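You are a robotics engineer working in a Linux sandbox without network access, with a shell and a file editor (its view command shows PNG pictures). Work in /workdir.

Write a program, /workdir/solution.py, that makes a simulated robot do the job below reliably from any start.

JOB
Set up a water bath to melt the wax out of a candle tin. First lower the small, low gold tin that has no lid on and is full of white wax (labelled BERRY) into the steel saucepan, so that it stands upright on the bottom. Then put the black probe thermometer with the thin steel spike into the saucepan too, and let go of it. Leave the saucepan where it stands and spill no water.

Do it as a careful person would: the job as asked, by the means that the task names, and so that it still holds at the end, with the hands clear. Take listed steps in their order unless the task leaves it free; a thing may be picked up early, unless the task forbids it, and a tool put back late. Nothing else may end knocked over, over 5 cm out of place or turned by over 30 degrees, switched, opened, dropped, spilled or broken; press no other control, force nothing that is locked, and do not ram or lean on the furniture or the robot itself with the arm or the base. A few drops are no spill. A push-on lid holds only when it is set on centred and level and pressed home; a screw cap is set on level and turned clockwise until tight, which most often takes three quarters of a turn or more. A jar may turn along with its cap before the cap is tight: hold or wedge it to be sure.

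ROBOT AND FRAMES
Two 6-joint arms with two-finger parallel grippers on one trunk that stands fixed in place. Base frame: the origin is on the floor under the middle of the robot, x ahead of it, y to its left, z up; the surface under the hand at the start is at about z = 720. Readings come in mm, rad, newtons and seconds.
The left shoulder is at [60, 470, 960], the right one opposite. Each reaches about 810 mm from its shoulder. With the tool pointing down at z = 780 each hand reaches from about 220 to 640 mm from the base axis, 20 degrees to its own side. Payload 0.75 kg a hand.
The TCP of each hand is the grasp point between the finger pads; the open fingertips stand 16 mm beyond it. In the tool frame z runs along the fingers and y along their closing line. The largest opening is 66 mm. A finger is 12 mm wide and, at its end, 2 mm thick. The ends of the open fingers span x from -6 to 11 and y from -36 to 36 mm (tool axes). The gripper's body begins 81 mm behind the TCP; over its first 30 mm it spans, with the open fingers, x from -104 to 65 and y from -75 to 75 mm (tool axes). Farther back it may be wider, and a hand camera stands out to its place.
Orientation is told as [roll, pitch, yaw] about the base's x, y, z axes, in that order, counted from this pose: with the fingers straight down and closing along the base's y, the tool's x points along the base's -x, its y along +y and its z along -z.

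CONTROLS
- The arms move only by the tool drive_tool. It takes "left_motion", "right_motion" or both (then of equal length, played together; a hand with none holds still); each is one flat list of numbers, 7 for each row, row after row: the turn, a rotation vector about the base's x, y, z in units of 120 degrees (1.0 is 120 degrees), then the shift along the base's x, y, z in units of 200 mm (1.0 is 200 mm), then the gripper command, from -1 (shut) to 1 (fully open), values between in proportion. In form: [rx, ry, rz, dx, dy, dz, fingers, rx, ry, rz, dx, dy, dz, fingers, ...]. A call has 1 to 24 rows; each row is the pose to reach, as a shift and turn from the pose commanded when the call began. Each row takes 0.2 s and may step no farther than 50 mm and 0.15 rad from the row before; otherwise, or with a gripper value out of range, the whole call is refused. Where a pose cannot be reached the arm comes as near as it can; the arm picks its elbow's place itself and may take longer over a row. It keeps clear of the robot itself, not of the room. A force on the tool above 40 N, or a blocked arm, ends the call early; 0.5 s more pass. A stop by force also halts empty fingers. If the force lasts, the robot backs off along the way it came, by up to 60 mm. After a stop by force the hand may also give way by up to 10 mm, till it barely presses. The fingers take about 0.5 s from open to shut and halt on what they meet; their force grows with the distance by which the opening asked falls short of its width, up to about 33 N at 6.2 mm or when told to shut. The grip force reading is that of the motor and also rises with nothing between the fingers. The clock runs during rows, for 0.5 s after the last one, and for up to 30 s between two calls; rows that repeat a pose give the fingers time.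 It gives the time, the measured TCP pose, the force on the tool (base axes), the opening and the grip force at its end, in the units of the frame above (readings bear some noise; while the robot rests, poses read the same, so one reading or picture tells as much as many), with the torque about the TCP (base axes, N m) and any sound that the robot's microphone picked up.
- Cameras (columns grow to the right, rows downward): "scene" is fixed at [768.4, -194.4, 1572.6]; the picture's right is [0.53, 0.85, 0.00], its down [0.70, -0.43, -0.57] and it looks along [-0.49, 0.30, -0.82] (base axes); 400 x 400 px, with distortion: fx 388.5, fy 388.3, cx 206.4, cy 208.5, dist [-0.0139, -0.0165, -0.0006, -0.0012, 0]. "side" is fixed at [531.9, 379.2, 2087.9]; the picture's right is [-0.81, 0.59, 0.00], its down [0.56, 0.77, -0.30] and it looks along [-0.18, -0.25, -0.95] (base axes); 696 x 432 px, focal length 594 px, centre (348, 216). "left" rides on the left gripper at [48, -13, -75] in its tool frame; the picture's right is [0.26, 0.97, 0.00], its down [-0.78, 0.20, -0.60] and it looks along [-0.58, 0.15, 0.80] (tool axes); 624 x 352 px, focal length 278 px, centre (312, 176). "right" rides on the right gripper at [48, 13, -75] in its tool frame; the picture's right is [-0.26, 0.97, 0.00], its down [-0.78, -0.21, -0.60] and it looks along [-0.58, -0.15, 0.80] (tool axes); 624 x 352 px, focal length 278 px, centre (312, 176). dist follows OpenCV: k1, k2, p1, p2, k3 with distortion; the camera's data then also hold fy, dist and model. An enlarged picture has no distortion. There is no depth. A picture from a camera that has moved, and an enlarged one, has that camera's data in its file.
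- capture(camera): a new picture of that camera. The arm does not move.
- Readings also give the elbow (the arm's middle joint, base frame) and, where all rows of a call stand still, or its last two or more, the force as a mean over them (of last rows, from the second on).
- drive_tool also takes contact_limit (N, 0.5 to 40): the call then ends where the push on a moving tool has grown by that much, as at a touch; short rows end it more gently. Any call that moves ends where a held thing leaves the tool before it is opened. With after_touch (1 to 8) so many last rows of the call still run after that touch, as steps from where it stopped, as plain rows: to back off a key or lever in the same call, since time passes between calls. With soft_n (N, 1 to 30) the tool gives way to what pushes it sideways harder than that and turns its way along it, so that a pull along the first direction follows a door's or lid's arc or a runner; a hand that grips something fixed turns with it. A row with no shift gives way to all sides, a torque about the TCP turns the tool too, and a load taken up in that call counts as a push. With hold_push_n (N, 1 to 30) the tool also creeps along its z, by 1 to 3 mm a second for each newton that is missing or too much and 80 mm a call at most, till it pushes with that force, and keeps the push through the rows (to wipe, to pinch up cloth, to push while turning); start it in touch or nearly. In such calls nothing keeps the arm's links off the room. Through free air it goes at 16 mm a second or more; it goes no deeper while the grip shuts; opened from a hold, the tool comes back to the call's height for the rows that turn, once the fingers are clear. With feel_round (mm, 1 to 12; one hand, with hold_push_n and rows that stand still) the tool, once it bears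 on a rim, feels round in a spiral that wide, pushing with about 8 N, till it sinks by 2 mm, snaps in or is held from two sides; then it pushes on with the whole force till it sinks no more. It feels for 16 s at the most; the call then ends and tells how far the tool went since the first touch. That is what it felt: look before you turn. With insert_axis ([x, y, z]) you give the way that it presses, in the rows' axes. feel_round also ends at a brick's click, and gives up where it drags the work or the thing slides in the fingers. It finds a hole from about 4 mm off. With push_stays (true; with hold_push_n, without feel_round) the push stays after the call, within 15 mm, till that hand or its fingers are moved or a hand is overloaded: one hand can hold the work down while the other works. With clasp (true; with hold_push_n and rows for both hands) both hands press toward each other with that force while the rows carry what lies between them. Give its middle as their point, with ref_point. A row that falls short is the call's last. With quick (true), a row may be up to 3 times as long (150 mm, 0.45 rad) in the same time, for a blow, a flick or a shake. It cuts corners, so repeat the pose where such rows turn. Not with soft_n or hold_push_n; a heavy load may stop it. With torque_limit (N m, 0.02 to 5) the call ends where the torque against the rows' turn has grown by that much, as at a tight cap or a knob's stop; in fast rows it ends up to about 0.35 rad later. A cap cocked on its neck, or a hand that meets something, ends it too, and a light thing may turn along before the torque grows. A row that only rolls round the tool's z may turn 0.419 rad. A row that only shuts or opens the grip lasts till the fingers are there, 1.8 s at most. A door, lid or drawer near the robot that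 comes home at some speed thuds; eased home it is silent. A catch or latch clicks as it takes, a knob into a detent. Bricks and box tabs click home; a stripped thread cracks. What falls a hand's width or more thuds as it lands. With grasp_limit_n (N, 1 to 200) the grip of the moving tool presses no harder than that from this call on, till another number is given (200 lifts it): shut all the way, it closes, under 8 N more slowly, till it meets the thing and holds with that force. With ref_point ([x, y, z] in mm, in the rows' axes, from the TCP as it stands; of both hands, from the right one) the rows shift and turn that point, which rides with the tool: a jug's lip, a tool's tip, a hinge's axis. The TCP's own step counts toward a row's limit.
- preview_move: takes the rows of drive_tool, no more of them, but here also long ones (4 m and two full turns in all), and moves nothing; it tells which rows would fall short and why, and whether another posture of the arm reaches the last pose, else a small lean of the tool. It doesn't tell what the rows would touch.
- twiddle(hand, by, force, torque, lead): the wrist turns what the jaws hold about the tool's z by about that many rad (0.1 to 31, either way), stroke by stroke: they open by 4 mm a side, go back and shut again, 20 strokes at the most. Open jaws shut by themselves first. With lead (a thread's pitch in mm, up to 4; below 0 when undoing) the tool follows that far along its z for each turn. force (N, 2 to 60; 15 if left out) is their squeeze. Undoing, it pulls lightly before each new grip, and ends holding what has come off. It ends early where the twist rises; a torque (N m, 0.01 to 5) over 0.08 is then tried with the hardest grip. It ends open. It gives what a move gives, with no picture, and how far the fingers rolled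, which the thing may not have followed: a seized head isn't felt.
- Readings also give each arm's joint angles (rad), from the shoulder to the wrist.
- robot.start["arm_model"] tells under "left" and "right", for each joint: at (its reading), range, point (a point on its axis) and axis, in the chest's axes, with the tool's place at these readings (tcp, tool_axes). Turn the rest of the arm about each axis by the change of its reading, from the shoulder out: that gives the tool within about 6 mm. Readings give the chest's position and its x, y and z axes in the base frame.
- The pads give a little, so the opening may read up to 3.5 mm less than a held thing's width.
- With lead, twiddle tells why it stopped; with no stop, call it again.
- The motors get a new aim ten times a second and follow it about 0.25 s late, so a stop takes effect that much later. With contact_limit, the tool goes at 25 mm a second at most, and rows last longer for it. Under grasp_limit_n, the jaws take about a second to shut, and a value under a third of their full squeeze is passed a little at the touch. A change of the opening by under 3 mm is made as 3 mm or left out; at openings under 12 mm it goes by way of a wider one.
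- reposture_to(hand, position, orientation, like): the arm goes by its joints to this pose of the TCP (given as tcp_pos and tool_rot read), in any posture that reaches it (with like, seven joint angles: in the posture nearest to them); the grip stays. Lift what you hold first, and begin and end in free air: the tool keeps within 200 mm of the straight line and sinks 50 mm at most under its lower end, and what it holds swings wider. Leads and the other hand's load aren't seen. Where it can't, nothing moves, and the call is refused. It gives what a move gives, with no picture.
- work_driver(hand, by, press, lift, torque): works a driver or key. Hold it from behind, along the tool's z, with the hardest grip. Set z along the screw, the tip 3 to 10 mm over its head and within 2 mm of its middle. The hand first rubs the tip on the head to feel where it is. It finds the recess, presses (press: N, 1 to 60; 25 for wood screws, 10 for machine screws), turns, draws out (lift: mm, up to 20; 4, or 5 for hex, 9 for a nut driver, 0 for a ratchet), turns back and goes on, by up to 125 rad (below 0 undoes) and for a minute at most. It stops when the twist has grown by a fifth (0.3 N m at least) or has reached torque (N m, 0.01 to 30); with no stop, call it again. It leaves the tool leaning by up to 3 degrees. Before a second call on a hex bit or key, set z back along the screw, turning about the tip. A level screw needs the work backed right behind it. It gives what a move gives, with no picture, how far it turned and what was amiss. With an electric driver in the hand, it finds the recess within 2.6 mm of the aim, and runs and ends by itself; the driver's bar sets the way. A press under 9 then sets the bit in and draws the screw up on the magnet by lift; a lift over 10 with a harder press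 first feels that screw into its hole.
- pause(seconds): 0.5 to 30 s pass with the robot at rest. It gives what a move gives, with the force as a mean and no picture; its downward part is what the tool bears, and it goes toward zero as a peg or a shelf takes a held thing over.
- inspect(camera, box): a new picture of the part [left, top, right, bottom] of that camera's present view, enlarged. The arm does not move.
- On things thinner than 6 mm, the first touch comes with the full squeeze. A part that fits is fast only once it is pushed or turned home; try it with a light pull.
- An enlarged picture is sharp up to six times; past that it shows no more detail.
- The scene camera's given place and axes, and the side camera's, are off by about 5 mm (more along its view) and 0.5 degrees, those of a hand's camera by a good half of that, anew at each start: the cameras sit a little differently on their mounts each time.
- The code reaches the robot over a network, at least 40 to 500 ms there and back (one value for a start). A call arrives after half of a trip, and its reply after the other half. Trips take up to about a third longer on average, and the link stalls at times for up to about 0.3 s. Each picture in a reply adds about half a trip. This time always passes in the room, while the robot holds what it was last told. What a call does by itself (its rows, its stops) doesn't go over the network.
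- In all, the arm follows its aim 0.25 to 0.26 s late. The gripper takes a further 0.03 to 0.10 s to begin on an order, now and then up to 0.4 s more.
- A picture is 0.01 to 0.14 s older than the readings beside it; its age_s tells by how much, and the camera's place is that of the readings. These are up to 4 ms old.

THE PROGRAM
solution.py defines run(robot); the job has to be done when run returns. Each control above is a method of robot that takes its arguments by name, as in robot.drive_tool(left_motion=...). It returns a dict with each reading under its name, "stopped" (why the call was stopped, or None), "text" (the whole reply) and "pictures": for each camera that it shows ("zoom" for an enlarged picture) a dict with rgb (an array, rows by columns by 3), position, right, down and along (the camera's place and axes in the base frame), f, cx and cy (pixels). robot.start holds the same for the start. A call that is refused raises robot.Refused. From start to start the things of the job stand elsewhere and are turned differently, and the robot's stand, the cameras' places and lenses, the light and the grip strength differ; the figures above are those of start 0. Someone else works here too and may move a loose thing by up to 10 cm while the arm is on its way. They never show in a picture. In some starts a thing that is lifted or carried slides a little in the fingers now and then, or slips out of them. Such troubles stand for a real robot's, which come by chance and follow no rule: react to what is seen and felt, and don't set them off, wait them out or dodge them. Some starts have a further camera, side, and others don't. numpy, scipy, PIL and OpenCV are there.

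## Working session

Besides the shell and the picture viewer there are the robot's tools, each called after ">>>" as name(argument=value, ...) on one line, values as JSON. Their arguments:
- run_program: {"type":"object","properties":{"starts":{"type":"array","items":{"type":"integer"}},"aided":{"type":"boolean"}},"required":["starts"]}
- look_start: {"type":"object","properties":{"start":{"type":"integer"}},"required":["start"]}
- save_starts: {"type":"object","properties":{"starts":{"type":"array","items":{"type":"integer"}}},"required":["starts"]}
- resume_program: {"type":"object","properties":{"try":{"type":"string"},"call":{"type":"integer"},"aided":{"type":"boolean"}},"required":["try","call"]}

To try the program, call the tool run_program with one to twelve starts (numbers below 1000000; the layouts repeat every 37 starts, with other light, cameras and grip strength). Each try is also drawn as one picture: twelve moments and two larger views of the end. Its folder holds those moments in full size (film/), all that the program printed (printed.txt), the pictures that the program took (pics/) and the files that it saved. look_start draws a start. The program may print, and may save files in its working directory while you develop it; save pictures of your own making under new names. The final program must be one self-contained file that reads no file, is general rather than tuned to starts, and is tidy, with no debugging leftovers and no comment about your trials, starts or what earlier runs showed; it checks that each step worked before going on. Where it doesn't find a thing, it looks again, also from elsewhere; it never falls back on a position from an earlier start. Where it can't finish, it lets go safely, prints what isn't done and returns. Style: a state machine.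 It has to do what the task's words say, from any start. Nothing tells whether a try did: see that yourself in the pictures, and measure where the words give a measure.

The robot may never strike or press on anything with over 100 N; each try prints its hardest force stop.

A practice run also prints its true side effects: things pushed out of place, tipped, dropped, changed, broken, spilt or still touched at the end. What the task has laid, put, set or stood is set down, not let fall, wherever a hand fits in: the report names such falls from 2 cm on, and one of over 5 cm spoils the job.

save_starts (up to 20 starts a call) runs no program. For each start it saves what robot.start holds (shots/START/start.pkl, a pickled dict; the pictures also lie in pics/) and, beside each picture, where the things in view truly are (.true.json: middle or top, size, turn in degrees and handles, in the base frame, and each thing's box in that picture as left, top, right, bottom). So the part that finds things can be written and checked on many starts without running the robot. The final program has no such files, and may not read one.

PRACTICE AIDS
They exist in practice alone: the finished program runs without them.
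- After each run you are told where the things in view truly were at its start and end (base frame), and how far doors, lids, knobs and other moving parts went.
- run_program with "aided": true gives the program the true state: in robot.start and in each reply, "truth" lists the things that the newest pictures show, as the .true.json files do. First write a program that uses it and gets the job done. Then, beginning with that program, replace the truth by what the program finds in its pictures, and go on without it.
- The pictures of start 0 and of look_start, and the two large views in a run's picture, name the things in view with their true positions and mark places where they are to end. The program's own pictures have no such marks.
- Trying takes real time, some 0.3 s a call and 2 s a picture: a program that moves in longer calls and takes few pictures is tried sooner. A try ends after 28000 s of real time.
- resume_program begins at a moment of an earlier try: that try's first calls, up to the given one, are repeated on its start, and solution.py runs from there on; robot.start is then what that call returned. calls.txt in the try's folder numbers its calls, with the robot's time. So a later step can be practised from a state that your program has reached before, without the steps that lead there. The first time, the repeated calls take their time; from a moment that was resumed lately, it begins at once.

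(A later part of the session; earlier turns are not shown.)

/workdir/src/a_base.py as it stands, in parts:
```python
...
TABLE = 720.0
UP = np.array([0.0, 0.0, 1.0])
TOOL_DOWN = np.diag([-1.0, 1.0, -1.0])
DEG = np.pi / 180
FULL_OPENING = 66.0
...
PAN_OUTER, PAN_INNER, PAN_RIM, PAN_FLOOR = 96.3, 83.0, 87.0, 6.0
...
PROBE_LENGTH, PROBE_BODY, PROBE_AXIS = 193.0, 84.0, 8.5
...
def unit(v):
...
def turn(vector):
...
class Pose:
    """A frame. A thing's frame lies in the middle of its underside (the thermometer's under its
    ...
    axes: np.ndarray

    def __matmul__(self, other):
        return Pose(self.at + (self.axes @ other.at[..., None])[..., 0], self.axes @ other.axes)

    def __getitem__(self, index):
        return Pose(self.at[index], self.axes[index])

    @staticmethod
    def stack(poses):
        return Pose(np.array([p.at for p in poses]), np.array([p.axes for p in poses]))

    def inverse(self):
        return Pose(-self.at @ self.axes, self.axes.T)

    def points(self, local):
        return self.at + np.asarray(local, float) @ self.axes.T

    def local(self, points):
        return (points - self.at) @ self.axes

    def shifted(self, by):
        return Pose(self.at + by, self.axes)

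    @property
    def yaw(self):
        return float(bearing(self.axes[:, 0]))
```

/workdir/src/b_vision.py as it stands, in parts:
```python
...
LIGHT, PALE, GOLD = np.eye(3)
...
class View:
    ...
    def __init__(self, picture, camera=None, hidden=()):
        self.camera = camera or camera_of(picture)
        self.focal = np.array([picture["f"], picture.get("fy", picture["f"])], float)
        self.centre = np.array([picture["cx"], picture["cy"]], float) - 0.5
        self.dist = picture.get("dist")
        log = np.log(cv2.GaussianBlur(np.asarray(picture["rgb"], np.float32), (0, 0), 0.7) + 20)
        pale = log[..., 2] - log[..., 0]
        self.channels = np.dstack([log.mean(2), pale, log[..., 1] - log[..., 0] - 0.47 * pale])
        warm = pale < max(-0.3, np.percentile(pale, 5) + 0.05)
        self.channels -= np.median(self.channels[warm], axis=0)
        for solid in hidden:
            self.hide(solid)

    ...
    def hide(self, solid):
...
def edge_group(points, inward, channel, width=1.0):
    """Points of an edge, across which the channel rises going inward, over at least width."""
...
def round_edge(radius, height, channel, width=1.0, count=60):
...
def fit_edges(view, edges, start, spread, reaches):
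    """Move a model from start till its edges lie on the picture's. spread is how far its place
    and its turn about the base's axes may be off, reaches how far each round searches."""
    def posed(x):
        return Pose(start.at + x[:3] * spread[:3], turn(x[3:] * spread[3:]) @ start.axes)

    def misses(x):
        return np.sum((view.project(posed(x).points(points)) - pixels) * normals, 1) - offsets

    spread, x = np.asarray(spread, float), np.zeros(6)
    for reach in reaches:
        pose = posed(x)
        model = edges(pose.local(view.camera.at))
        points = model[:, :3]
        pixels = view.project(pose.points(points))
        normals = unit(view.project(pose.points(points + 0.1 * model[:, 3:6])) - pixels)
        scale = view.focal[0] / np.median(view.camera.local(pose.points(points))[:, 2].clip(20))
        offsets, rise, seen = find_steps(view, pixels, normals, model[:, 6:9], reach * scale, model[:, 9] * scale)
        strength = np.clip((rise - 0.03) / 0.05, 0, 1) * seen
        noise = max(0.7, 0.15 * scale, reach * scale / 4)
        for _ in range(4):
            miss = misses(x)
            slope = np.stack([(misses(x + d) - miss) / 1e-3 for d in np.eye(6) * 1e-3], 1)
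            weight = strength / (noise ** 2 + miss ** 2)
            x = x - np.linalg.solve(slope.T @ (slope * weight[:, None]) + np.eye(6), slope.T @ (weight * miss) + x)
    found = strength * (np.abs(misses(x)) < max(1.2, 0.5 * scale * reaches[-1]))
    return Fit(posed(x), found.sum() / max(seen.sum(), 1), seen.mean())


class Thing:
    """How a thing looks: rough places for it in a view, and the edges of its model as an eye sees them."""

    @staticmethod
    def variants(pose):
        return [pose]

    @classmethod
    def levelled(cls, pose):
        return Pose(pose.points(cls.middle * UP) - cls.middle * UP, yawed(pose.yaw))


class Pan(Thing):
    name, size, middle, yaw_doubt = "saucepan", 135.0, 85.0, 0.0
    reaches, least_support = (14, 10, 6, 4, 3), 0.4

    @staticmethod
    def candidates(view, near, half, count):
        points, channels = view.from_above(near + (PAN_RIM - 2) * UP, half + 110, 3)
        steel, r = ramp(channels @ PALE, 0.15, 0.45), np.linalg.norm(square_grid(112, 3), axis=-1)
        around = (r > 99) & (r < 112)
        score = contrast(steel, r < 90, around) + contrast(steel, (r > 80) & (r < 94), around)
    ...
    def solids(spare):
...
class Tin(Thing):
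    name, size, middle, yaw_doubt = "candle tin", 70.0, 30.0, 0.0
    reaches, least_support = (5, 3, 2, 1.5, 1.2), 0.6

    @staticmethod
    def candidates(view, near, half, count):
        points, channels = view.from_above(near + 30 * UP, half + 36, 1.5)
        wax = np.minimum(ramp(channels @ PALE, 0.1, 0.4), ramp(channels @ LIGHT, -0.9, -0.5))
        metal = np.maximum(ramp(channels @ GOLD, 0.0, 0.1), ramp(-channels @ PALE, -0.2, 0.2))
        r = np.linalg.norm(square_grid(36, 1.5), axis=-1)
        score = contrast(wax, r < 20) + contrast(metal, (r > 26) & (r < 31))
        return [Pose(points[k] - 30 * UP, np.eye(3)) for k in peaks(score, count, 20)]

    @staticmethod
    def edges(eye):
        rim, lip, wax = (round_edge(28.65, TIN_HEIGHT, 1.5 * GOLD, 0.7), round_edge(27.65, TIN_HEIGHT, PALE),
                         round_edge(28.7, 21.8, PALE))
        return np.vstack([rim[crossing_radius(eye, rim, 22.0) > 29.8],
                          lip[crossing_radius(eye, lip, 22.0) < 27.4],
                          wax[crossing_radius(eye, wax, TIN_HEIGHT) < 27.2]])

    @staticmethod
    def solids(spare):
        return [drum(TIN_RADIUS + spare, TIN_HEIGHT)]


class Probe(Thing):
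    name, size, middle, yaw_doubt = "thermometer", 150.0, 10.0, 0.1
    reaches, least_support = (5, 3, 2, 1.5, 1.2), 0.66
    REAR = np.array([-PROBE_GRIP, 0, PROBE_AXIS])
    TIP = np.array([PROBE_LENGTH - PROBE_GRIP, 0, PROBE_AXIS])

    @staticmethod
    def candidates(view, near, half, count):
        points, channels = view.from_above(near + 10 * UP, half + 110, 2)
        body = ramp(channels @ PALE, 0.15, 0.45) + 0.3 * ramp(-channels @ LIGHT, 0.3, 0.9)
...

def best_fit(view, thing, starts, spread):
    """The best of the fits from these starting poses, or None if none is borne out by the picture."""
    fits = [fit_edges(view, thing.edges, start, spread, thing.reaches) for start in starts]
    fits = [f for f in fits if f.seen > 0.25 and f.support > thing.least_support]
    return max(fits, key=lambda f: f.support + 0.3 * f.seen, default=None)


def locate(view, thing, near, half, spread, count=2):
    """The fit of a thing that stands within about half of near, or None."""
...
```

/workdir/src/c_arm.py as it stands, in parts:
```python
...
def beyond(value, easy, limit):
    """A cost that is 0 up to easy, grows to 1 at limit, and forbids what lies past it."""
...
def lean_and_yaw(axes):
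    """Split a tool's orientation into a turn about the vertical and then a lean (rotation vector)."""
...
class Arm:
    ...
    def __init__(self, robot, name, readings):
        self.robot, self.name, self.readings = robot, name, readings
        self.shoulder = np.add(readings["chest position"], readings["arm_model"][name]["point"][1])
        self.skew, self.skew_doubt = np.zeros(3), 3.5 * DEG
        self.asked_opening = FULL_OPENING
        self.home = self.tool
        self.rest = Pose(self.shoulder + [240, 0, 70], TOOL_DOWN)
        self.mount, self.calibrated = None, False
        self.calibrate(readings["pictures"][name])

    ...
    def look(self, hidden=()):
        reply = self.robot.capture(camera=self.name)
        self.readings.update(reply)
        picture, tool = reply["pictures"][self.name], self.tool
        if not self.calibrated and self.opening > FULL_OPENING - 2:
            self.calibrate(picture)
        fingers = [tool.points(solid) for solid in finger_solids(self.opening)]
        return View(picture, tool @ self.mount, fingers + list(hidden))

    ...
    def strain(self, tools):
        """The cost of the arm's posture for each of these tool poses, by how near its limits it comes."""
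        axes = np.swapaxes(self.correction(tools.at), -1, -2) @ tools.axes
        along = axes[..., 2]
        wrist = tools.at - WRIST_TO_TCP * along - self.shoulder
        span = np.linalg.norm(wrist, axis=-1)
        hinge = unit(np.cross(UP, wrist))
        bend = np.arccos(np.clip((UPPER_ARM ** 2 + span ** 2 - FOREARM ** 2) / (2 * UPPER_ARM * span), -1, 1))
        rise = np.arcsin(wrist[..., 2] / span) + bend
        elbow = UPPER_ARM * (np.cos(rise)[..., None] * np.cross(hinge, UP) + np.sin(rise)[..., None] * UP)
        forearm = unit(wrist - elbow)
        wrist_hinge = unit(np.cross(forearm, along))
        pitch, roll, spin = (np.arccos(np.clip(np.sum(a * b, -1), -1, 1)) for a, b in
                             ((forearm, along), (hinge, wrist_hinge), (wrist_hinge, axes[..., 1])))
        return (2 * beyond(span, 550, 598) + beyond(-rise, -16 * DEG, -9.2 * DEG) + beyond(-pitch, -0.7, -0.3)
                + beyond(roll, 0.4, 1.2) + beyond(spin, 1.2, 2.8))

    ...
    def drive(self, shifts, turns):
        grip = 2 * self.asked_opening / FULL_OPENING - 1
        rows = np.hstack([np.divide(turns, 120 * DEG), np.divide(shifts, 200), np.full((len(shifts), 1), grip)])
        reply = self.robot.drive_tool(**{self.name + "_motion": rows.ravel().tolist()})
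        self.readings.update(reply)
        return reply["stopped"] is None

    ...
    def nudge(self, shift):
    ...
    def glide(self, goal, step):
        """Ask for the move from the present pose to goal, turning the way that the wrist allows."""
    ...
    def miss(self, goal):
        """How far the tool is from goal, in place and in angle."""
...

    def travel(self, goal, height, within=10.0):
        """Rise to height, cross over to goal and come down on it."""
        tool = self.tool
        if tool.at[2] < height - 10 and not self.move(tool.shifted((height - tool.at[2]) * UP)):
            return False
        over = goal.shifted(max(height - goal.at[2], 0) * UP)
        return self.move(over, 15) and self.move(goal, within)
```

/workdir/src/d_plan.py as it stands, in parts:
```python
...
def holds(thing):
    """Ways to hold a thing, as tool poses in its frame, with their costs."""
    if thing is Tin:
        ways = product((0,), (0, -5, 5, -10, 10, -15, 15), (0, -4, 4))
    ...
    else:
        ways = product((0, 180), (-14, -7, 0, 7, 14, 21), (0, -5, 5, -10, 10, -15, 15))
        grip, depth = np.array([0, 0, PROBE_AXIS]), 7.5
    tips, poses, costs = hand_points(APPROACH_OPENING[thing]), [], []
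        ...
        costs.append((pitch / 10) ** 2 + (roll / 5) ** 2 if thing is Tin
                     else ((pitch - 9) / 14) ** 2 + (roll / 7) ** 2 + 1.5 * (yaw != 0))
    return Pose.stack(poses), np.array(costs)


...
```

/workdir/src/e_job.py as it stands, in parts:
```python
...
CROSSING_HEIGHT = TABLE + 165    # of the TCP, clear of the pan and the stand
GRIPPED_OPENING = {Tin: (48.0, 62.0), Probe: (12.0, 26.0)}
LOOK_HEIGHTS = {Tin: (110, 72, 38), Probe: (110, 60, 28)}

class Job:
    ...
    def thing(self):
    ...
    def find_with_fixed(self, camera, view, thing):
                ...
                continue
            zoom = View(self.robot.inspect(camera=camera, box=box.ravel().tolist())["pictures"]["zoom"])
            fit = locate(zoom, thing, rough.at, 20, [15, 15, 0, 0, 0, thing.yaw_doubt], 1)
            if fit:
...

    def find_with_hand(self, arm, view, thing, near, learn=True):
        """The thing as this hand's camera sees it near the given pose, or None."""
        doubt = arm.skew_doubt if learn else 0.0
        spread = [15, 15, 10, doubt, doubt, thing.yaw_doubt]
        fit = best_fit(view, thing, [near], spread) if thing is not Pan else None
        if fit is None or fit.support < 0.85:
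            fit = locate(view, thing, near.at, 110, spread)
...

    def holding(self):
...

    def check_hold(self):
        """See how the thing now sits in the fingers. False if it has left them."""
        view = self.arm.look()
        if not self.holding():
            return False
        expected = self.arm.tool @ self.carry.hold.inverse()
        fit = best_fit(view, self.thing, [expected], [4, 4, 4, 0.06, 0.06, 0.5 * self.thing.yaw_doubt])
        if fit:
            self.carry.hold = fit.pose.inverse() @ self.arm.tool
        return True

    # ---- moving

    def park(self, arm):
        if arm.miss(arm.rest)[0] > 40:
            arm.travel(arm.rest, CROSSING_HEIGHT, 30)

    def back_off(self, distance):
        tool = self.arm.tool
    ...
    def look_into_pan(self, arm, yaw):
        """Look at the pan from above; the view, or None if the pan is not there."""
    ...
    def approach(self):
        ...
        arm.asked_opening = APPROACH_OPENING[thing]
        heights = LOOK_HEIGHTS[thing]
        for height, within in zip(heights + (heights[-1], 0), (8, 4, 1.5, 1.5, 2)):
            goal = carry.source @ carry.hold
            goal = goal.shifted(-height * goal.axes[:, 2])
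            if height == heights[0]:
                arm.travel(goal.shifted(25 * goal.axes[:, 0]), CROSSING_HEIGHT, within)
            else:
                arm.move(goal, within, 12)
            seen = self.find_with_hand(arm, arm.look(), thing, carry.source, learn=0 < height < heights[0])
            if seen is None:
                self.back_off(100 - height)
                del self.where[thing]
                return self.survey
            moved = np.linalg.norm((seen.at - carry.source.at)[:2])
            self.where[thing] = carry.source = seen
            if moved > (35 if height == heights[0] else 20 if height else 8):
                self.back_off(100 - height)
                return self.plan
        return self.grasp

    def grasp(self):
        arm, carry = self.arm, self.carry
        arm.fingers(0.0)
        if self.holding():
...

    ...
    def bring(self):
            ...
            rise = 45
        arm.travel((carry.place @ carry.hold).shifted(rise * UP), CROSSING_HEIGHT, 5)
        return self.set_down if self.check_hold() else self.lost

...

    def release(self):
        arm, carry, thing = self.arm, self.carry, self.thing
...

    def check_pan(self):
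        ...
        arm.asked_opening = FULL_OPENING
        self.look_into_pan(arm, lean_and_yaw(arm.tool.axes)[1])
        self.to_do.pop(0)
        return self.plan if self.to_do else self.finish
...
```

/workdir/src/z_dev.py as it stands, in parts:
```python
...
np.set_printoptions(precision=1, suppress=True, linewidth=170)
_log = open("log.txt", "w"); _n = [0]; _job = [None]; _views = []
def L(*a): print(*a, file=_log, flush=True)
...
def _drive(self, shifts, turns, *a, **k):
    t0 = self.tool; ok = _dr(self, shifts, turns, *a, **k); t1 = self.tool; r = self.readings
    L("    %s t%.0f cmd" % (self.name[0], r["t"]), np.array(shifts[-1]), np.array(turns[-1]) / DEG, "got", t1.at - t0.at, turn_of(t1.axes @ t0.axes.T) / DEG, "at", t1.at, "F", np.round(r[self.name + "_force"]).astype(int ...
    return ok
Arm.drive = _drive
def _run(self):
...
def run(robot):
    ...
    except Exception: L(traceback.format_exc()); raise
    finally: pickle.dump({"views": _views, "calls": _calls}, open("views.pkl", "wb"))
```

```bash
cd /workdir && python3 - <<'EOF'
s=open('src/b_vision.py').read()
s=s.replace('''        warm = pale < max(-0.3, np.percentile(pale, 5) + 0.05)
        self.channels -= np.median(self.channels[warm], axis=0)
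''','''        warm = pale < -0.3
        self.channels -= (np.median(self.channels[warm], axis=0) if warm.mean() > 0.1
                          else np.median(self.channels, axis=(0, 1)) + 0.5 * LIGHT - 0.7 * PALE)
''')
s=s.replace('''        return Pose(start.at + x[:3] * spread[:3], turn(x[3:] * spread[3:]) @ start.axes)''','''        return start @ Pose(x[:3] * spread[:3], turn(x[3:] * spread[3:]))''')
s=s.replace('''spread is how far its place
    and its turn about the base's axes may be off, reaches how far each round searches."""''','''spread is how far it may
    be off along and about its own axes, reaches how far each round searches."""''')
a=s.index("    @staticmethod\n    def edges(eye):\n        ahead"); b=s.index("    @staticmethod\n    def solids(spare):\n        return [Probe.REAR")
s=s[:a]+'''    @staticmethod
    def face(eye):
        """The edges that show against any ground: red rings and buttons, the panel and the spike."""
        side = unit(np.cross(AHEAD, eye - PROBE_AXIS * UP))
        groups = []
        for sign in (1, -1):
            spike = np.linspace(92, 188, 16)[:, None] * AHEAD + 1.7 * sign * side
            groups.append(edge_group(spike, -sign * side, 0.7 * PALE + 0.3 * LIGHT))
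            groups.append(edge_group(np.linspace([18, 6.3 * sign, 8.5], [61, 6.3 * sign, 8.5], 6),
                                     [0, -sign, 0], 0.3 * LIGHT, 0.5))
            end = 39.3 + 23.7 * sign
            groups.append(edge_group(np.linspace([end, -4.5, 8.5], [end, 4.5, 8.5], 3), -sign * AHEAD, 0.3 * LIGHT, 0.5))
            for ring in (11.7, 68.2):
                arc = [[ring + 0.9 * sign, y, 8.3 * np.sqrt(1 - (y / 10.5) ** 2)] for y in (-4.5, -1.5, 1.5, 4.5)]
                groups.append(edge_group(np.array(arc), -sign * AHEAD, -GOLD, 0.7))
        for button in (20.6, 58.0):
            groups.append(round_edge(3.2, 9.0, -GOLD, 1.0, 8) + np.pad(button * AHEAD, (0, 7)))
        return np.vstack(groups) + np.pad(Probe.REAR, (0, 7))

    @staticmethod
    def edges(eye):
        side = unit(np.cross(AHEAD, eye - PROBE_AXIS * UP))
        radii = np.array([0, 10.5, PROBE_AXIS])
        flank = radii ** 2 * side / np.linalg.norm(radii * side)
        axis = Probe.REAR + np.linspace(5, 68, 16)[:, None] * AHEAD
        return np.vstack([Probe.face(eye)] + [edge_group(axis + sign * flank, -sign * side, 0.5 * (PALE - LIGHT), 1.5)
                                              for sign in (1, -1)])

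'''+s[b:]
s=s.replace('''def best_fit(view, thing, starts, spread):
    """The best of the fits from these starting poses, or None if none is borne out by the picture."""
    fits = [fit_edges(view, thing.edges, start, spread, thing.reaches) for start in starts]
''','''class ProbeAloft(Probe):
    """The thermometer off the table, where its black outline may not show."""
    edges = Probe.face


def best_fit(view, thing, starts, spread):
    """The best of the fits from these starting poses, or None if none is borne out by the picture."""
    fits = [fit_edges(view, thing.edges, start, spread, thing.reaches) for start in starts]
''')
s=s.replace('''    name, size, middle, yaw_doubt = "saucepan", 135.0, 85.0, 0.0''','''    name, size, middle = "saucepan", 135.0, 85.0''').replace('''    name, size, middle, yaw_doubt = "candle tin", 70.0, 30.0, 0.0''','''    name, size, middle = "candle tin", 70.0, 30.0''').replace('''    name, size, middle, yaw_doubt = "thermometer", 150.0, 10.0, 0.1''','''    name, size, middle = "thermometer", 150.0, 10.0''')
s=s.replace('''    @classmethod
    def levelled''','''    @staticmethod
    def spread(height, tilt):
        """For fit_edges, of a thing that stands level, given the doubt in the camera's height and tilt."""
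        return [15, 15, height, tilt, tilt, 0]

    @classmethod
    def levelled''')
s=s.replace('''    @staticmethod
    def face(eye):''','''    @staticmethod
    def spread(height, tilt):
        return [15, 15, height, 0.06, tilt, 0.1]

    @staticmethod
    def face(eye):''')
open('src/b_vision.py','w').write(s)
s=open('src/a_base.py').read()
s=s.replace("UP = np.array([0.0, 0.0, 1.0])","AHEAD, LEFT, UP = np.eye(3)")
open('src/a_base.py','w').write(s)

s=open('src/c_arm.py').read()
s=s.replace("2 * beyond(span, 550, 598) + beyond(-rise, -16 * DEG, -9.2 * DEG)","6 * beyond(span, 535, 598) + beyond(-rise, -16 * DEG, -9.2 * DEG)")
s=s.replace('''        self.asked_opening = FULL_OPENING
''','''        self.asked_opening = FULL_OPENING
        self.sinking_force = 0.0         # what the joints' friction reads as while the hand comes down freely
''')
s=s.replace('''    @property
    def tool(self):''','''    @property
    def upward_force(self):
        return self.readings[self.name + "_force"][2]

    @property
    def tool(self):''')
s=s.replace('''        self.readings.update(reply)
        return reply["stopped"] is None
''','''        self.readings.update(reply)
        if self.tool.at[2] < height - 12:
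            self.sinking_force = self.upward_force
        return reply["stopped"] is None
''').replace('''        grip = 2 * self.asked_opening / FULL_OPENING - 1
''','''        grip, height = 2 * self.asked_opening / FULL_OPENING - 1, self.tool.at[2]
''')
s=s.replace('''    def travel(self''','''    def descend(self, goal, within):
        """Come down to goal. Its height matters little, so the joints are spared from turning back for it."""
        for _ in range(6):
            if not self.glide(goal, 12):
                return False
            along = goal.axes[:, 2]
            short = (goal.at - self.tool.at) @ along
            if -8 < short < 3:
                goal = goal.shifted(-short * along)
            shift, angle = self.miss(goal)
            if shift < within and angle < 2 * DEG:
                break
        return True

    def sink(self, depth):
        """Go down in short steps, by depth at most. If the hand meets something, ease off it and say so."""
        floor = self.tool.at[2] - depth
        for _ in range(int(depth / 3) + 8):
            height = self.tool.at[2]
            if height < floor + 0.8:
                break
            self.nudge(-np.clip(height - floor, 1.5, 3) * UP)
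            push = self.upward_force - self.sinking_force
            if push > 4 and height - self.tool.at[2] < 1.2:
                self.nudge(min(push / 2, 6) * UP)
                return True
        return False

    def travel(self''')
open('src/c_arm.py','w').write(s)

s=open('src/d_plan.py').read()
s=s.replace("grip, depth = np.array([0, 0, PROBE_AXIS]), 7.5","grip, depth = np.array([0, 0, PROBE_AXIS]), 6.5")
s=s.replace("1.5 * (yaw != 0)","2 * (yaw != 0)")
open('src/d_plan.py','w').write(s)

s=open('src/e_job.py').read()
s=s.replace("[15, 15, 0, 0, 0, thing.yaw_doubt]","thing.spread(0, 0)")
s=s.replace('''        doubt = arm.skew_doubt if learn else 0.0
        spread = [15, 15, 10, doubt, doubt, thing.yaw_doubt]
''','''        spread = thing.spread(10, arm.skew_doubt if learn else 0)
''')
s=s.replace("if fit is None or fit.support < 0.85:","if fit is None or fit.support < 0.8:")
a=s.index("    def check_hold"); b=s.index("    # ---- moving")
s=s[:a]+'''    def check_hold(self):
        """See how the thing now sits in the fingers; the view with the thing blanked out, or None if it is gone."""
        view = self.arm.look()
        if not self.holding():
            return None
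        held = self.arm.tool @ self.carry.hold.inverse()
        if self.thing is Tin:
            fit = best_fit(view, Tin, [held], [4, 4, 4, 0.06, 0.06, 0])
        else:
            fit = best_fit(view, ProbeAloft, [held], [4, 1.5, 3, 0.05, 0.08, 0.02])
        if fit:
            held = fit.pose
            self.carry.hold = held.inverse() @ self.arm.tool
        for solid in self.thing.solids(3.0):
            view.hide(held.points(solid))
        return view

'''+s[b:]
a=s.index("        heights = LOOK_HEIGHTS"); b=s.index("    def grasp")
s=s[:a]+'''        heights = LOOK_HEIGHTS[thing]
        for height, within in zip(heights, (8, 5, 2.5, 2.5)):
            goal = carry.source @ carry.hold
            goal = goal.shifted(-height * goal.axes[:, 2])
            if height == heights[0]:
                arm.travel(goal.shifted(25 * goal.axes[:, 0]), CROSSING_HEIGHT, within)
            else:
                arm.descend(goal, within)
            if height == heights[-1]:
                arm.sink(arm.tool.at[2] - (carry.source @ carry.hold).at[2])
            seen = self.find_with_hand(arm, arm.look(), thing, carry.source, learn=height in heights[1:3])
            if seen is None:
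                self.back_off(100 - height)
                del self.where[thing]
                return self.survey
            moved = np.linalg.norm((seen.at - carry.source.at)[:2])
            self.where[thing] = carry.source = seen
            if moved > (35 if height == heights[0] else 8 if height == heights[-1] else 20):
                self.back_off(100 - height)
                return self.plan
        return self.grasp

'''+s[b:]
s=s.replace("LOOK_HEIGHTS = {Tin: (110, 72, 38), Probe: (110, 60, 28)}","LOOK_HEIGHTS = {Tin: (110, 72, 40, 3), Probe: (110, 65, 32, 8)}")
a=s.index("        arm.travel((carry.place @ carry.hold).shifted(rise"); b=s.index("    def release")
s=s[:a]+'''        arm.travel((carry.place @ carry.hold).shifted(rise * UP), CROSSING_HEIGHT, 8)
        view = self.check_hold()
        if view is None:
            return self.lost
        if carry.into_pan:
            best_fit(view, Pan, [self.where[Pan]], Pan.spread(4, DEG))
        return self.set_down

    def set_down(self):
        arm, carry = self.arm, self.carry
        arm.descend((carry.place @ carry.hold).shifted(10 * UP), 2.5)
        self.check_hold()
        arm.sink(arm.tool.at[2] - (carry.place @ carry.hold).at[2] + 15)
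        return self.release

'''+s[b:]
s=s.replace('''        self.look_into_pan(arm, lean_and_yaw(arm.tool.axes)[1])
''','''        view = self.look_into_pan(arm, lean_and_yaw(arm.tool.axes)[1])
        if view:
            fit = best_fit(view, Tin, [self.where[Tin]], Tin.spread(5, 0.03)) or locate(view, Tin, self.where[Pan].at + PAN_FLOOR * UP, 60, Tin.spread(5, 0.03))
            if fit:
                self.where[Tin] = Tin.levelled(fit.pose)
            if self.thing is Probe:
                best_fit(view, ProbeAloft, [self.where[Probe]], [8, 8, 5, 0.3, 0.06, 0.1])
''')
open('src/e_job.py','w').write(s)
s=open('src/z_dev.py').read()
s=s.replace("t0 = self.tool; ok = _dr","r0 = {k: v for k, v in self.readings.items() if k.startswith(self.name)}; t0 = self.tool; ok = _dr").replace("    return ok\n","    _moves.append((self.name, np.array(shifts), np.array(turns), r0, {k: v for k, v in r.items() if k.startswith(self.name)}, r['stopped']))\n    return ok\n").replace("_views = []","_views = []; _moves = []").replace('"calls": _calls}','"calls": _calls, "moves": _moves, "model": robot.start["arm_model"]}')
open('src/z_dev.py','w').write(s)
EOF
./mk.sh; cat > res.py <<'EOF'
import sys,glob,re
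# brief digest of a batch of runs
for d in sorted(glob.glob('/workdir/runs/%s_start*'%sys.argv[1]),key=lambda x:int(x.split('start')[-1])):
    L=open(d+'/log.txt').read().split('\n'); out=[]
    for l in L:
        if l.startswith('=='):
            w=l.split(); out.append({'survey':'S','plan':'','view_pan':'V','approach':' A'+(w[3][0]+w[4][0] if len(w)>4 else ''),'grasp':'G','bring':'B','set_down':'D','release':'R','check_pan':'C','finish':' F'}.get(w[1],' <'+w[1]+'>'))
        elif re.search(r'op [\d.]+ \S',l): out.append(' !'+re.split(r'op [\d.]+ ',l)[1][:28]+'! ')
    print(d.split('start')[-1],''.join(out),'|',open(d+'/printed.txt').read().strip().replace('\n',' ')[:70] if 'Done' not in open(d+'/printed.txt').read() else '')
EOF
```

```text
1160 solution.py
```

>>> run_program(starts=[1,2,3,4,5,6])

```text
start 1: the program ran to its end; ended at 216 s after 184 calls; force stops 0; side effects: none; picture: runs/007_start1/film.png
truly, at the start (base frame, mm): candle tin middle [544.0, -89.0, 738.0], turned 4.0 degrees; saucepan top [449.0, 273.0, 726.0], turned 178.0 degrees; probe thermometer middle [355.0, -199.0, 728.0], turned -159.0 degrees; saucepan middle [377.0, 275.0, 763.0], turned 178.0 degrees; fresh tissue middle [579.0, -600.0, 721.0], its own corners [[530.0, -545.0, 721.0], [520.0, -644.0, 720.0], [623.0, -655.0, 720.0], [632.0, -556.0, 720.0]], 100% lying open; tape label middle [480.0, -952.0, 722.0], turned -99.0 degrees; spoon middle [590.0, -485.0, 729.0], turned 6.0 degrees; crumpled tissue middle [605.0, 24.0, 729.0], its own corners [[578.0, 60.0, 726.0], [584.0, -3.0, 720.0], [632.0, -6.0, 720.0], [626.0, 49.0, 721.0]], 61% lying open; tape label middle [544.0, -952.0, 722.0], turned -79.0 degrees; tongs middle [665.0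, -875.0, 735.0], turned 4.0 degrees; tin lid middle [745.0, -600.0, 769.0], turned -50.0 degrees
truly, at the end (base frame, mm): candle tin middle [433.0, 295.0, 744.0], turned -66.0 degrees; saucepan top [449.0, 273.0, 726.0], turned 178.0 degrees; probe thermometer middle [466.0, 268.0, 773.0], turned -132.0 degrees; saucepan middle [377.0, 275.0, 763.0], turned 178.0 degrees; thermometer power button middle [506.0, 315.0, 818.0], slid to -0.0 (shut 0.0, open 1.0); thermometer hold button middle [484.0, 291.0, 800.0], slid to -0.0 (shut 0.0, open 1.0); tin lid middle [400.0, -300.0, 726.0], turned -90.0 degrees; fresh tissue middle [579.0, -600.0, 721.0], its own corners [[530.0, -545.0, 721.0], [520.0, -644.0, 720.0], [623.0, -655.0, 720.0], [632.0, -556.0, 720.0]], 100% lying open; spoon middle [590.0, -485.0, 729.0], turned 6.0 degrees
truly, parts that move: thermometer power button slides from 0 (shut) to 1 (open) mm: -0 at the start, -0 to -0 on the way, -0 at the end; thermometer hold button slides from 0 (shut) to 1 (open) mm: -0 at the start, -0 to -0 on the way, -0 at the end; scale power button slides from 0 (shut) to 1 (open) mm: -0 at the start, -0 to -0 on the way, -0 at the end; scale tare button slides from 0 (shut) to 1 (open) mm: -0 at the start, -0 to -0 on the way, -0 at the end; scale light button slides from 0 (shut) to 1 (open) mm: -0 at the start, -0 to -0 on the way, -0 at the end; notebook cover turns from 0 (shut) to 178 (open) degrees: -0 at the start, -0 to -0 on the way, -0 at the end; gas knob turns from 0 (shut) to -120 (open) degrees: -0 at the start, -0 to -0 on the way, -0 at the end; lighter button slides from 0 (shut) to 4 (open) mm: -0 at the start, -0 to -0 on the way, -0 at the end
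Done: the tin and the thermometer are in the saucepan.
t216 surveys 2 approaches 5 grasps 4

start 2: the program ran to its end; ended at 197 s after 170 calls; force stops 0; side effects: none; picture: runs/007_start2/film.png
truly, at the start (base frame, mm): candle tin middle [513.0, -129.0, 738.0], turned -128.0 degrees; saucepan top [391.0, 134.0, 726.0], turned -152.0 degrees; probe thermometer middle [356.0, -133.0, 728.0], turned -164.0 degrees; saucepan middle [327.0, 100.0, 763.0], turned -152.0 degrees; tin lid middle [350.0, -350.0, 726.0], turned -90.0 degrees; spoon middle [540.0, -535.0, 729.0], turned 6.0 degrees; notebook cover middle [588.0, -390.0, 726.0], turned to -0.0 degrees (shut 0.0, open 178.0); notebook middle [588.0, -390.0, 723.0], turned -75.0 degrees; fresh tissue middle [529.0, -650.0, 721.0], its own corners [[481.0, -595.0, 721.0], [470.0, -694.0, 720.0], [573.0, -705.0, 720.0], [582.0, -605.0, 720.0]], 100% lying open; paper tissue middle [615.0, -337.0, 720.0], its own corners [[543.0, -323.0, 720.0], [597.0, -408.0, 720.0], [687.0, -351.0, 720.0], [633.0, -266.0, 720.0]], 100% lying open; crumpled tissue middle [555.0, -26.0, 729.0], its own corners [[528.0, 10.0, 726.0], [534.0, -53.0, 720.0], [582.0, -56.0, 720.0], [576.0, -1.0, 721.0]], 61% lying open; tin lid middle [695.0, -650.0, 769.0], turned -50.0 degrees; tin lid middle [745.0, -565.0, 769.0], turned -90.0 degrees
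truly, at the end (base frame, mm): candle tin middle [377.0, 160.0, 744.0], turned 157.0 degrees; saucepan top [391.0, 134.0, 726.0], turned -152.0 degrees; probe thermometer middle [411.0, 128.0, 774.0], turned -130.0 degrees; saucepan middle [327.0, 100.0, 763.0], turned -152.0 degrees; tin lid middle [350.0, -350.0, 726.0], turned -90.0 degrees; thermometer power button middle [449.0, 176.0, 819.0], slid to -0.0 (shut 0.0, open 1.0); thermometer hold button middle [429.0, 151.0, 801.0], slid to -0.0 (shut 0.0, open 1.0); spoon middle [540.0, -535.0, 729.0], turned 6.0 degrees; fresh tissue middle [529.0, -650.0, 721.0], its own corners [[481.0, -595.0, 721.0], [470.0, -694.0, 720.0], [573.0, -705.0, 720.0], [582.0, -605.0, 720.0]], 100% lying open; notebook cover middle [588.0, -390.0, 726.0], turned to -0.0 degrees (shut 0.0, open 178.0); notebook middle [588.0, -390.0, 723.0], turned -75.0 degrees
truly, parts that move: notebook cover turns from 0 (shut) to 178 (open) degrees: -0 at the start, -0 to -0 on the way, -0 at the end; thermometer hold button slides from 0 (shut) to 1 (open) mm: -0 at the start, -0 to -0 on the way, -0 at the end; thermometer power button slides from 0 (shut) to 1 (open) mm: -0 at the start, -0 to -0 on the way, -0 at the end; scale power button slides from 0 (shut) to 1 (open) mm: -0 at the start, -0 to -0 on the way, -0 at the end; scale tare button slides from 0 (shut) to 1 (open) mm: -0 at the start, -0 to -0 on the way, -0 at the end; scale light button slides from 0 (shut) to 1 (open) mm: -0 at the start, -0 to -0 on the way, -0 at the end; lighter button slides from 0 (shut) to 4 (open) mm: -0 at the start, -0 to -0 on the way, -0 at the end
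Done: the tin and the thermometer are in the saucepan.
t197 surveys 1 approaches 4 grasps 4

start 3: the program ran to its end; ended at 194 s after 170 calls; force stops 0; side effects: none; picture: runs/007_start3/film.png
truly, at the start (base frame, mm): candle tin middle [447.0, -35.0, 738.0], turned -28.0 degrees; saucepan top [418.0, 333.0, 726.0], turned -127.0 degrees; probe thermometer middle [502.0, -254.0, 728.0], turned -88.0 degrees; saucepan middle [375.0, 275.0, 763.0], turned -127.0 degrees; tin lid middle [400.0, -250.0, 726.0], turned -90.0 degrees
truly, at the end (base frame, mm): candle tin middle [399.0, 352.0, 744.0], turned -117.0 degrees; saucepan top [418.0, 333.0, 726.0], turned -126.0 degrees; probe thermometer middle [415.0, 319.0, 773.0], turned 18.0 degrees; saucepan middle [375.0, 275.0, 763.0], turned -126.0 degrees; thermometer power button middle [356.0, 300.0, 818.0], slid to -0.0 (shut 0.0, open 1.0); thermometer hold button middle [387.0, 310.0, 800.0], slid to -0.0 (shut 0.0, open 1.0); tin lid middle [400.0, -250.0, 726.0], turned -90.0 degrees; fresh tissue middle [579.0, -550.0, 721.0], its own corners [[531.0, -495.0, 721.0], [520.0, -594.0, 720.0], [623.0, -605.0, 720.0], [632.0, -505.0, 720.0]], 100% lying open; spoon middle [590.0, -435.0, 729.0], turned 6.0 degrees
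truly, parts that move: thermometer power button slides from 0 (shut) to 1 (open) mm: -0 at the start, -0 to -0 on the way, -0 at the end; thermometer hold button slides from 0 (shut) to 1 (open) mm: -0 at the start, -0 to -0 on the way, -0 at the end; scale power button slides from 0 (shut) to 1 (open) mm: -0 at the start, -0 to -0 on the way, -0 at the end; scale tare button slides from 0 (shut) to 1 (open) mm: -0 at the start, -0 to -0 on the way, -0 at the end; scale light button slides from 0 (shut) to 1 (open) mm: -0 at the start, -0 to -0 on the way, -0 at the end; notebook cover turns from 0 (shut) to 178 (open) degrees: -0 at the start, -0 to -0 on the way, -0 at the end; gas knob turns from 0 (shut) to -120 (open) degrees: -0 at the start, -0 to -0 on the way, -0 at the end
Done: the tin and the thermometer are in the saucepan.
t194 surveys 1 approaches 4 grasps 4

start 4: the program ran to its end; ended at 300 s after 233 calls; force stops 0; side effects: none; picture: runs/007_start4/film.png
truly, at the start (base frame, mm): candle tin middle [367.0, -125.0, 738.0], turned 133.0 degrees; saucepan top [405.0, 134.0, 726.0], turned -9.0 degrees; probe thermometer middle [510.0, -141.0, 728.0], turned 101.0 degrees; saucepan middle [476.0, 123.0, 763.0], turned -9.0 degrees; tin lid middle [450.0, -400.0, 726.0], turned -90.0 degrees; crumpled tissue middle [655.0, -76.0, 729.0], its own corners [[627.0, -40.0, 726.0], [634.0, -103.0, 720.0], [682.0, -106.0, 720.0], [676.0, -51.0, 721.0]], 61% lying open
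truly, at the end (base frame, mm): candle tin middle [402.0, 162.0, 744.0], turned -106.0 degrees; saucepan top [403.0, 135.0, 726.0], turned -9.0 degrees; probe thermometer middle [396.0, 121.0, 773.0], turned 0.0 degrees; saucepan middle [474.0, 124.0, 763.0], turned -9.0 degrees; tin lid middle [450.0, -400.0, 726.0], turned -90.0 degrees; thermometer power button middle [334.0, 122.0, 818.0], slid to -0.0 (shut 0.0, open 1.0); thermometer hold button middle [367.0, 122.0, 800.0], slid to -0.0 (shut 0.0, open 1.0)
truly, parts that move: thermometer hold button slides from 0 (shut) to 1 (open) mm: -0 at the start, -0 to -0 on the way, -0 at the end; thermometer power button slides from 0 (shut) to 1 (open) mm: -0 at the start, -0 to -0 on the way, -0 at the end; scale power button slides from 0 (shut) to 1 (open) mm: -0 at the start, -0 to -0 on the way, -0 at the end; scale tare button slides from 0 (shut) to 1 (open) mm: -0 at the start, -0 to -0 on the way, -0 at the end; lighter button slides from 0 (shut) to 4 (open) mm: -0 at the start, -0 to -0 on the way, -0 at the end; scale light button slides from 0 (shut) to 1 (open) mm: -0 at the start, -0 to -0 on the way, -0 at the end; notebook cover turns from 0 (shut) to 178 (open) degrees: -0 at the start, -0 to -0 on the way, -0 at the end; gas knob turns from 0 (shut) to -120 (open) degrees: -0 at the start, -0 to -0 on the way, -0 at the end
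Done: the tin and the thermometer are in the saucepan.
t300 surveys 2 approaches 6 grasps 6 lost

start 5: the program ran to its end; ended at 199 s after 203 calls; force stops 0; side effects: none; picture: runs/007_start5/film.png
truly, at the start (base frame, mm): candle tin middle [396.0, -67.0, 738.0], turned -159.0 degrees; saucepan top [374.0, 153.0, 726.0], turned 94.0 degrees; probe thermometer middle [374.0, -192.0, 728.0], turned -17.0 degrees; saucepan middle [370.0, 225.0, 763.0], turned 94.0 degrees; tin lid middle [350.0, -300.0, 726.0], turned -90.0 degrees; notebook cover middle [588.0, -340.0, 726.0], turned to -0.0 degrees (shut 0.0, open 178.0); notebook middle [588.0, -340.0, 723.0], turned -76.0 degrees; paper tissue middle [615.0, -287.0, 720.0], its own corners [[543.0, -274.0, 720.0], [597.0, -358.0, 720.0], [686.0, -301.0, 720.0], [633.0, -217.0, 720.0]], 100% lying open; scale tare button middle [659.0, -150.0, 744.0], slid to -0.0 (shut 0.0, open 1.0); scale light button middle [662.0, -167.0, 744.0], slid to -0.0 (shut 0.0, open 1.0); scale power button middle [657.0, -133.0, 744.0], slid to -0.0 (shut 0.0, open 1.0); crumpled tissue middle [555.0, 24.0, 729.0], its own corners [[528.0, 60.0, 726.0], [534.0, -3.0, 720.0], [582.0, -6.0, 720.0], [576.0, 49.0, 721.0]], 61% lying open; rag middle [701.0, -224.0, 730.0], its own corners [[655.0, -192.0, 724.0], [675.0, -253.0, 722.0], [739.0, -259.0, 725.0], [738.0, -193.0, 726.0]], 54% lying open; kitchen scale middle [719.0, -111.0, 741.0], turned -83.0 degrees; spoon middle [540.0, -485.0, 729.0], turned 6.0 degrees; wooden stick middle [734.0, -47.0, 765.0], turned -108.0 degrees
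truly, at the end (base frame, mm): candle tin middle [349.0, 171.0, 744.0], turned 159.0 degrees; saucepan top [373.0, 153.0, 726.0], turned 93.0 degrees; probe thermometer middle [378.0, 135.0, 773.0], turned 40.0 degrees; saucepan middle [369.0, 225.0, 763.0], turned 93.0 degrees; tin lid middle [350.0, -300.0, 726.0], turned -90.0 degrees; fresh tissue middle [529.0, -600.0, 721.0], its own corners [[480.0, -545.0, 721.0], [470.0, -644.0, 720.0], [573.0, -655.0, 720.0], [582.0, -556.0, 720.0]], 100% lying open; spoon middle [540.0, -485.0, 729.0], turned 6.0 degrees; thermometer hold button middle [355.0, 117.0, 800.0], slid to -0.0 (shut 0.0, open 1.0); thermometer power button middle [331.0, 96.0, 819.0], slid to -0.0 (shut 0.0, open 1.0); notebook cover middle [588.0, -340.0, 726.0], turned to -0.0 degrees (shut 0.0, open 178.0); notebook middle [588.0, -340.0, 723.0], turned -76.0 degrees
truly, parts that move: notebook cover turns from 0 (shut) to 178 (open) degrees: -0 at the start, -0 to -0 on the way, -0 at the end; scale tare button slides from 0 (shut) to 1 (open) mm: -0 at the start, -0 to -0 on the way, -0 at the end; scale light button slides from 0 (shut) to 1 (open) mm: -0 at the start, -0 to -0 on the way, -0 at the end; scale power button slides from 0 (shut) to 1 (open) mm: -0 at the start, -0 to -0 on the way, -0 at the end; thermometer hold button slides from 0 (shut) to 1 (open) mm: -0 at the start, -0 to -0 on the way, -0 at the end; thermometer power button slides from 0 (shut) to 1 (open) mm: -0 at the start, -0 to -0 on the way, -0 at the end; lighter button slides from 0 (shut) to 4 (open) mm: -0 at the start, -0 to -0 on the way, -0 at the end
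Done: the tin and the thermometer are in the saucepan.
t199 surveys 2 approaches 6 grasps 5 lost

start 6: the program ran to its end; ended at 161 s after 159 calls; force stops 0; side effects: none; picture: runs/007_start6/film.png
truly, at the start (base frame, mm): candle tin middle [270.0, -78.0, 738.0], turned -107.0 degrees; saucepan top [409.0, 102.0, 726.0], turned 165.0 degrees; probe thermometer middle [352.0, -270.0, 728.0], turned -4.0 degrees; saucepan middle [339.0, 121.0, 763.0], turned 165.0 degrees; tin lid middle [350.0, -350.0, 726.0], turned -90.0 degrees; spoon middle [540.0, -535.0, 729.0], turned 6.0 degrees; notebook cover middle [588.0, -390.0, 726.0], turned to -0.0 degrees (shut 0.0, open 178.0); notebook middle [588.0, -390.0, 723.0], turned -75.0 degrees; fresh tissue middle [529.0, -650.0, 721.0], its own corners [[481.0, -595.0, 721.0], [470.0, -694.0, 720.0], [573.0, -705.0, 720.0], [582.0, -605.0, 720.0]], 100% lying open; crumpled tissue middle [555.0, -26.0, 729.0], its own corners [[528.0, 10.0, 726.0], [534.0, -53.0, 720.0], [582.0, -56.0, 720.0], [576.0, -1.0, 721.0]], 61% lying open; paper tissue middle [615.0, -337.0, 720.0], its own corners [[543.0, -323.0, 720.0], [597.0, -408.0, 720.0], [687.0, -351.0, 720.0], [633.0, -266.0, 720.0]], 100% lying open; lighter middle [644.0, 18.0, 726.0], turned -60.0 degrees; tin lid middle [695.0, -650.0, 769.0], turned -50.0 degrees; tin lid middle [745.0, -565.0, 769.0], turned -90.0 degrees
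truly, at the end (base frame, mm): candle tin middle [406.0, 127.0, 744.0], turned 167.0 degrees; saucepan top [410.0, 102.0, 726.0], turned 164.0 degrees; probe thermometer middle [406.0, 85.0, 773.0], turned 13.0 degrees; saucepan middle [341.0, 121.0, 763.0], turned 164.0 degrees; tin lid middle [350.0, -350.0, 726.0], turned -90.0 degrees; spoon middle [540.0, -535.0, 729.0], turned 6.0 degrees; fresh tissue middle [529.0, -650.0, 721.0], its own corners [[481.0, -595.0, 721.0], [470.0, -694.0, 720.0], [573.0, -705.0, 720.0], [582.0, -605.0, 720.0]], 100% lying open; notebook cover middle [588.0, -390.0, 726.0], turned to -0.0 degrees (shut 0.0, open 178.0); notebook middle [588.0, -390.0, 723.0], turned -75.0 degrees
truly, parts that move: notebook cover turns from 0 (shut) to 178 (open) degrees: -0 at the start, -0 to -0 on the way, -0 at the end; thermometer hold button slides from 0 (shut) to 1 (open) mm: -0 at the start, -0 to -0 on the way, -0 at the end; thermometer power button slides from 0 (shut) to 1 (open) mm: -0 at the start, -0 to -0 on the way, -0 at the end; scale power button slides from 0 (shut) to 1 (open) mm: -0 at the start, -0 to -0 on the way, -0 at the end; scale tare button slides from 0 (shut) to 1 (open) mm: -0 at the start, -0 to -0 on the way, -0 at the end; scale light button slides from 0 (shut) to 1 (open) mm: -0 at the start, -0 to -0 on the way, -0 at the end; lighter button slides from 0 (shut) to 4 (open) mm: -0 at the start, -0 to -0 on the way, -0 at the end
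Done: the tin and the thermometer are in the saucepan.
t161 surveys 1 approaches 4 grasps 4
```

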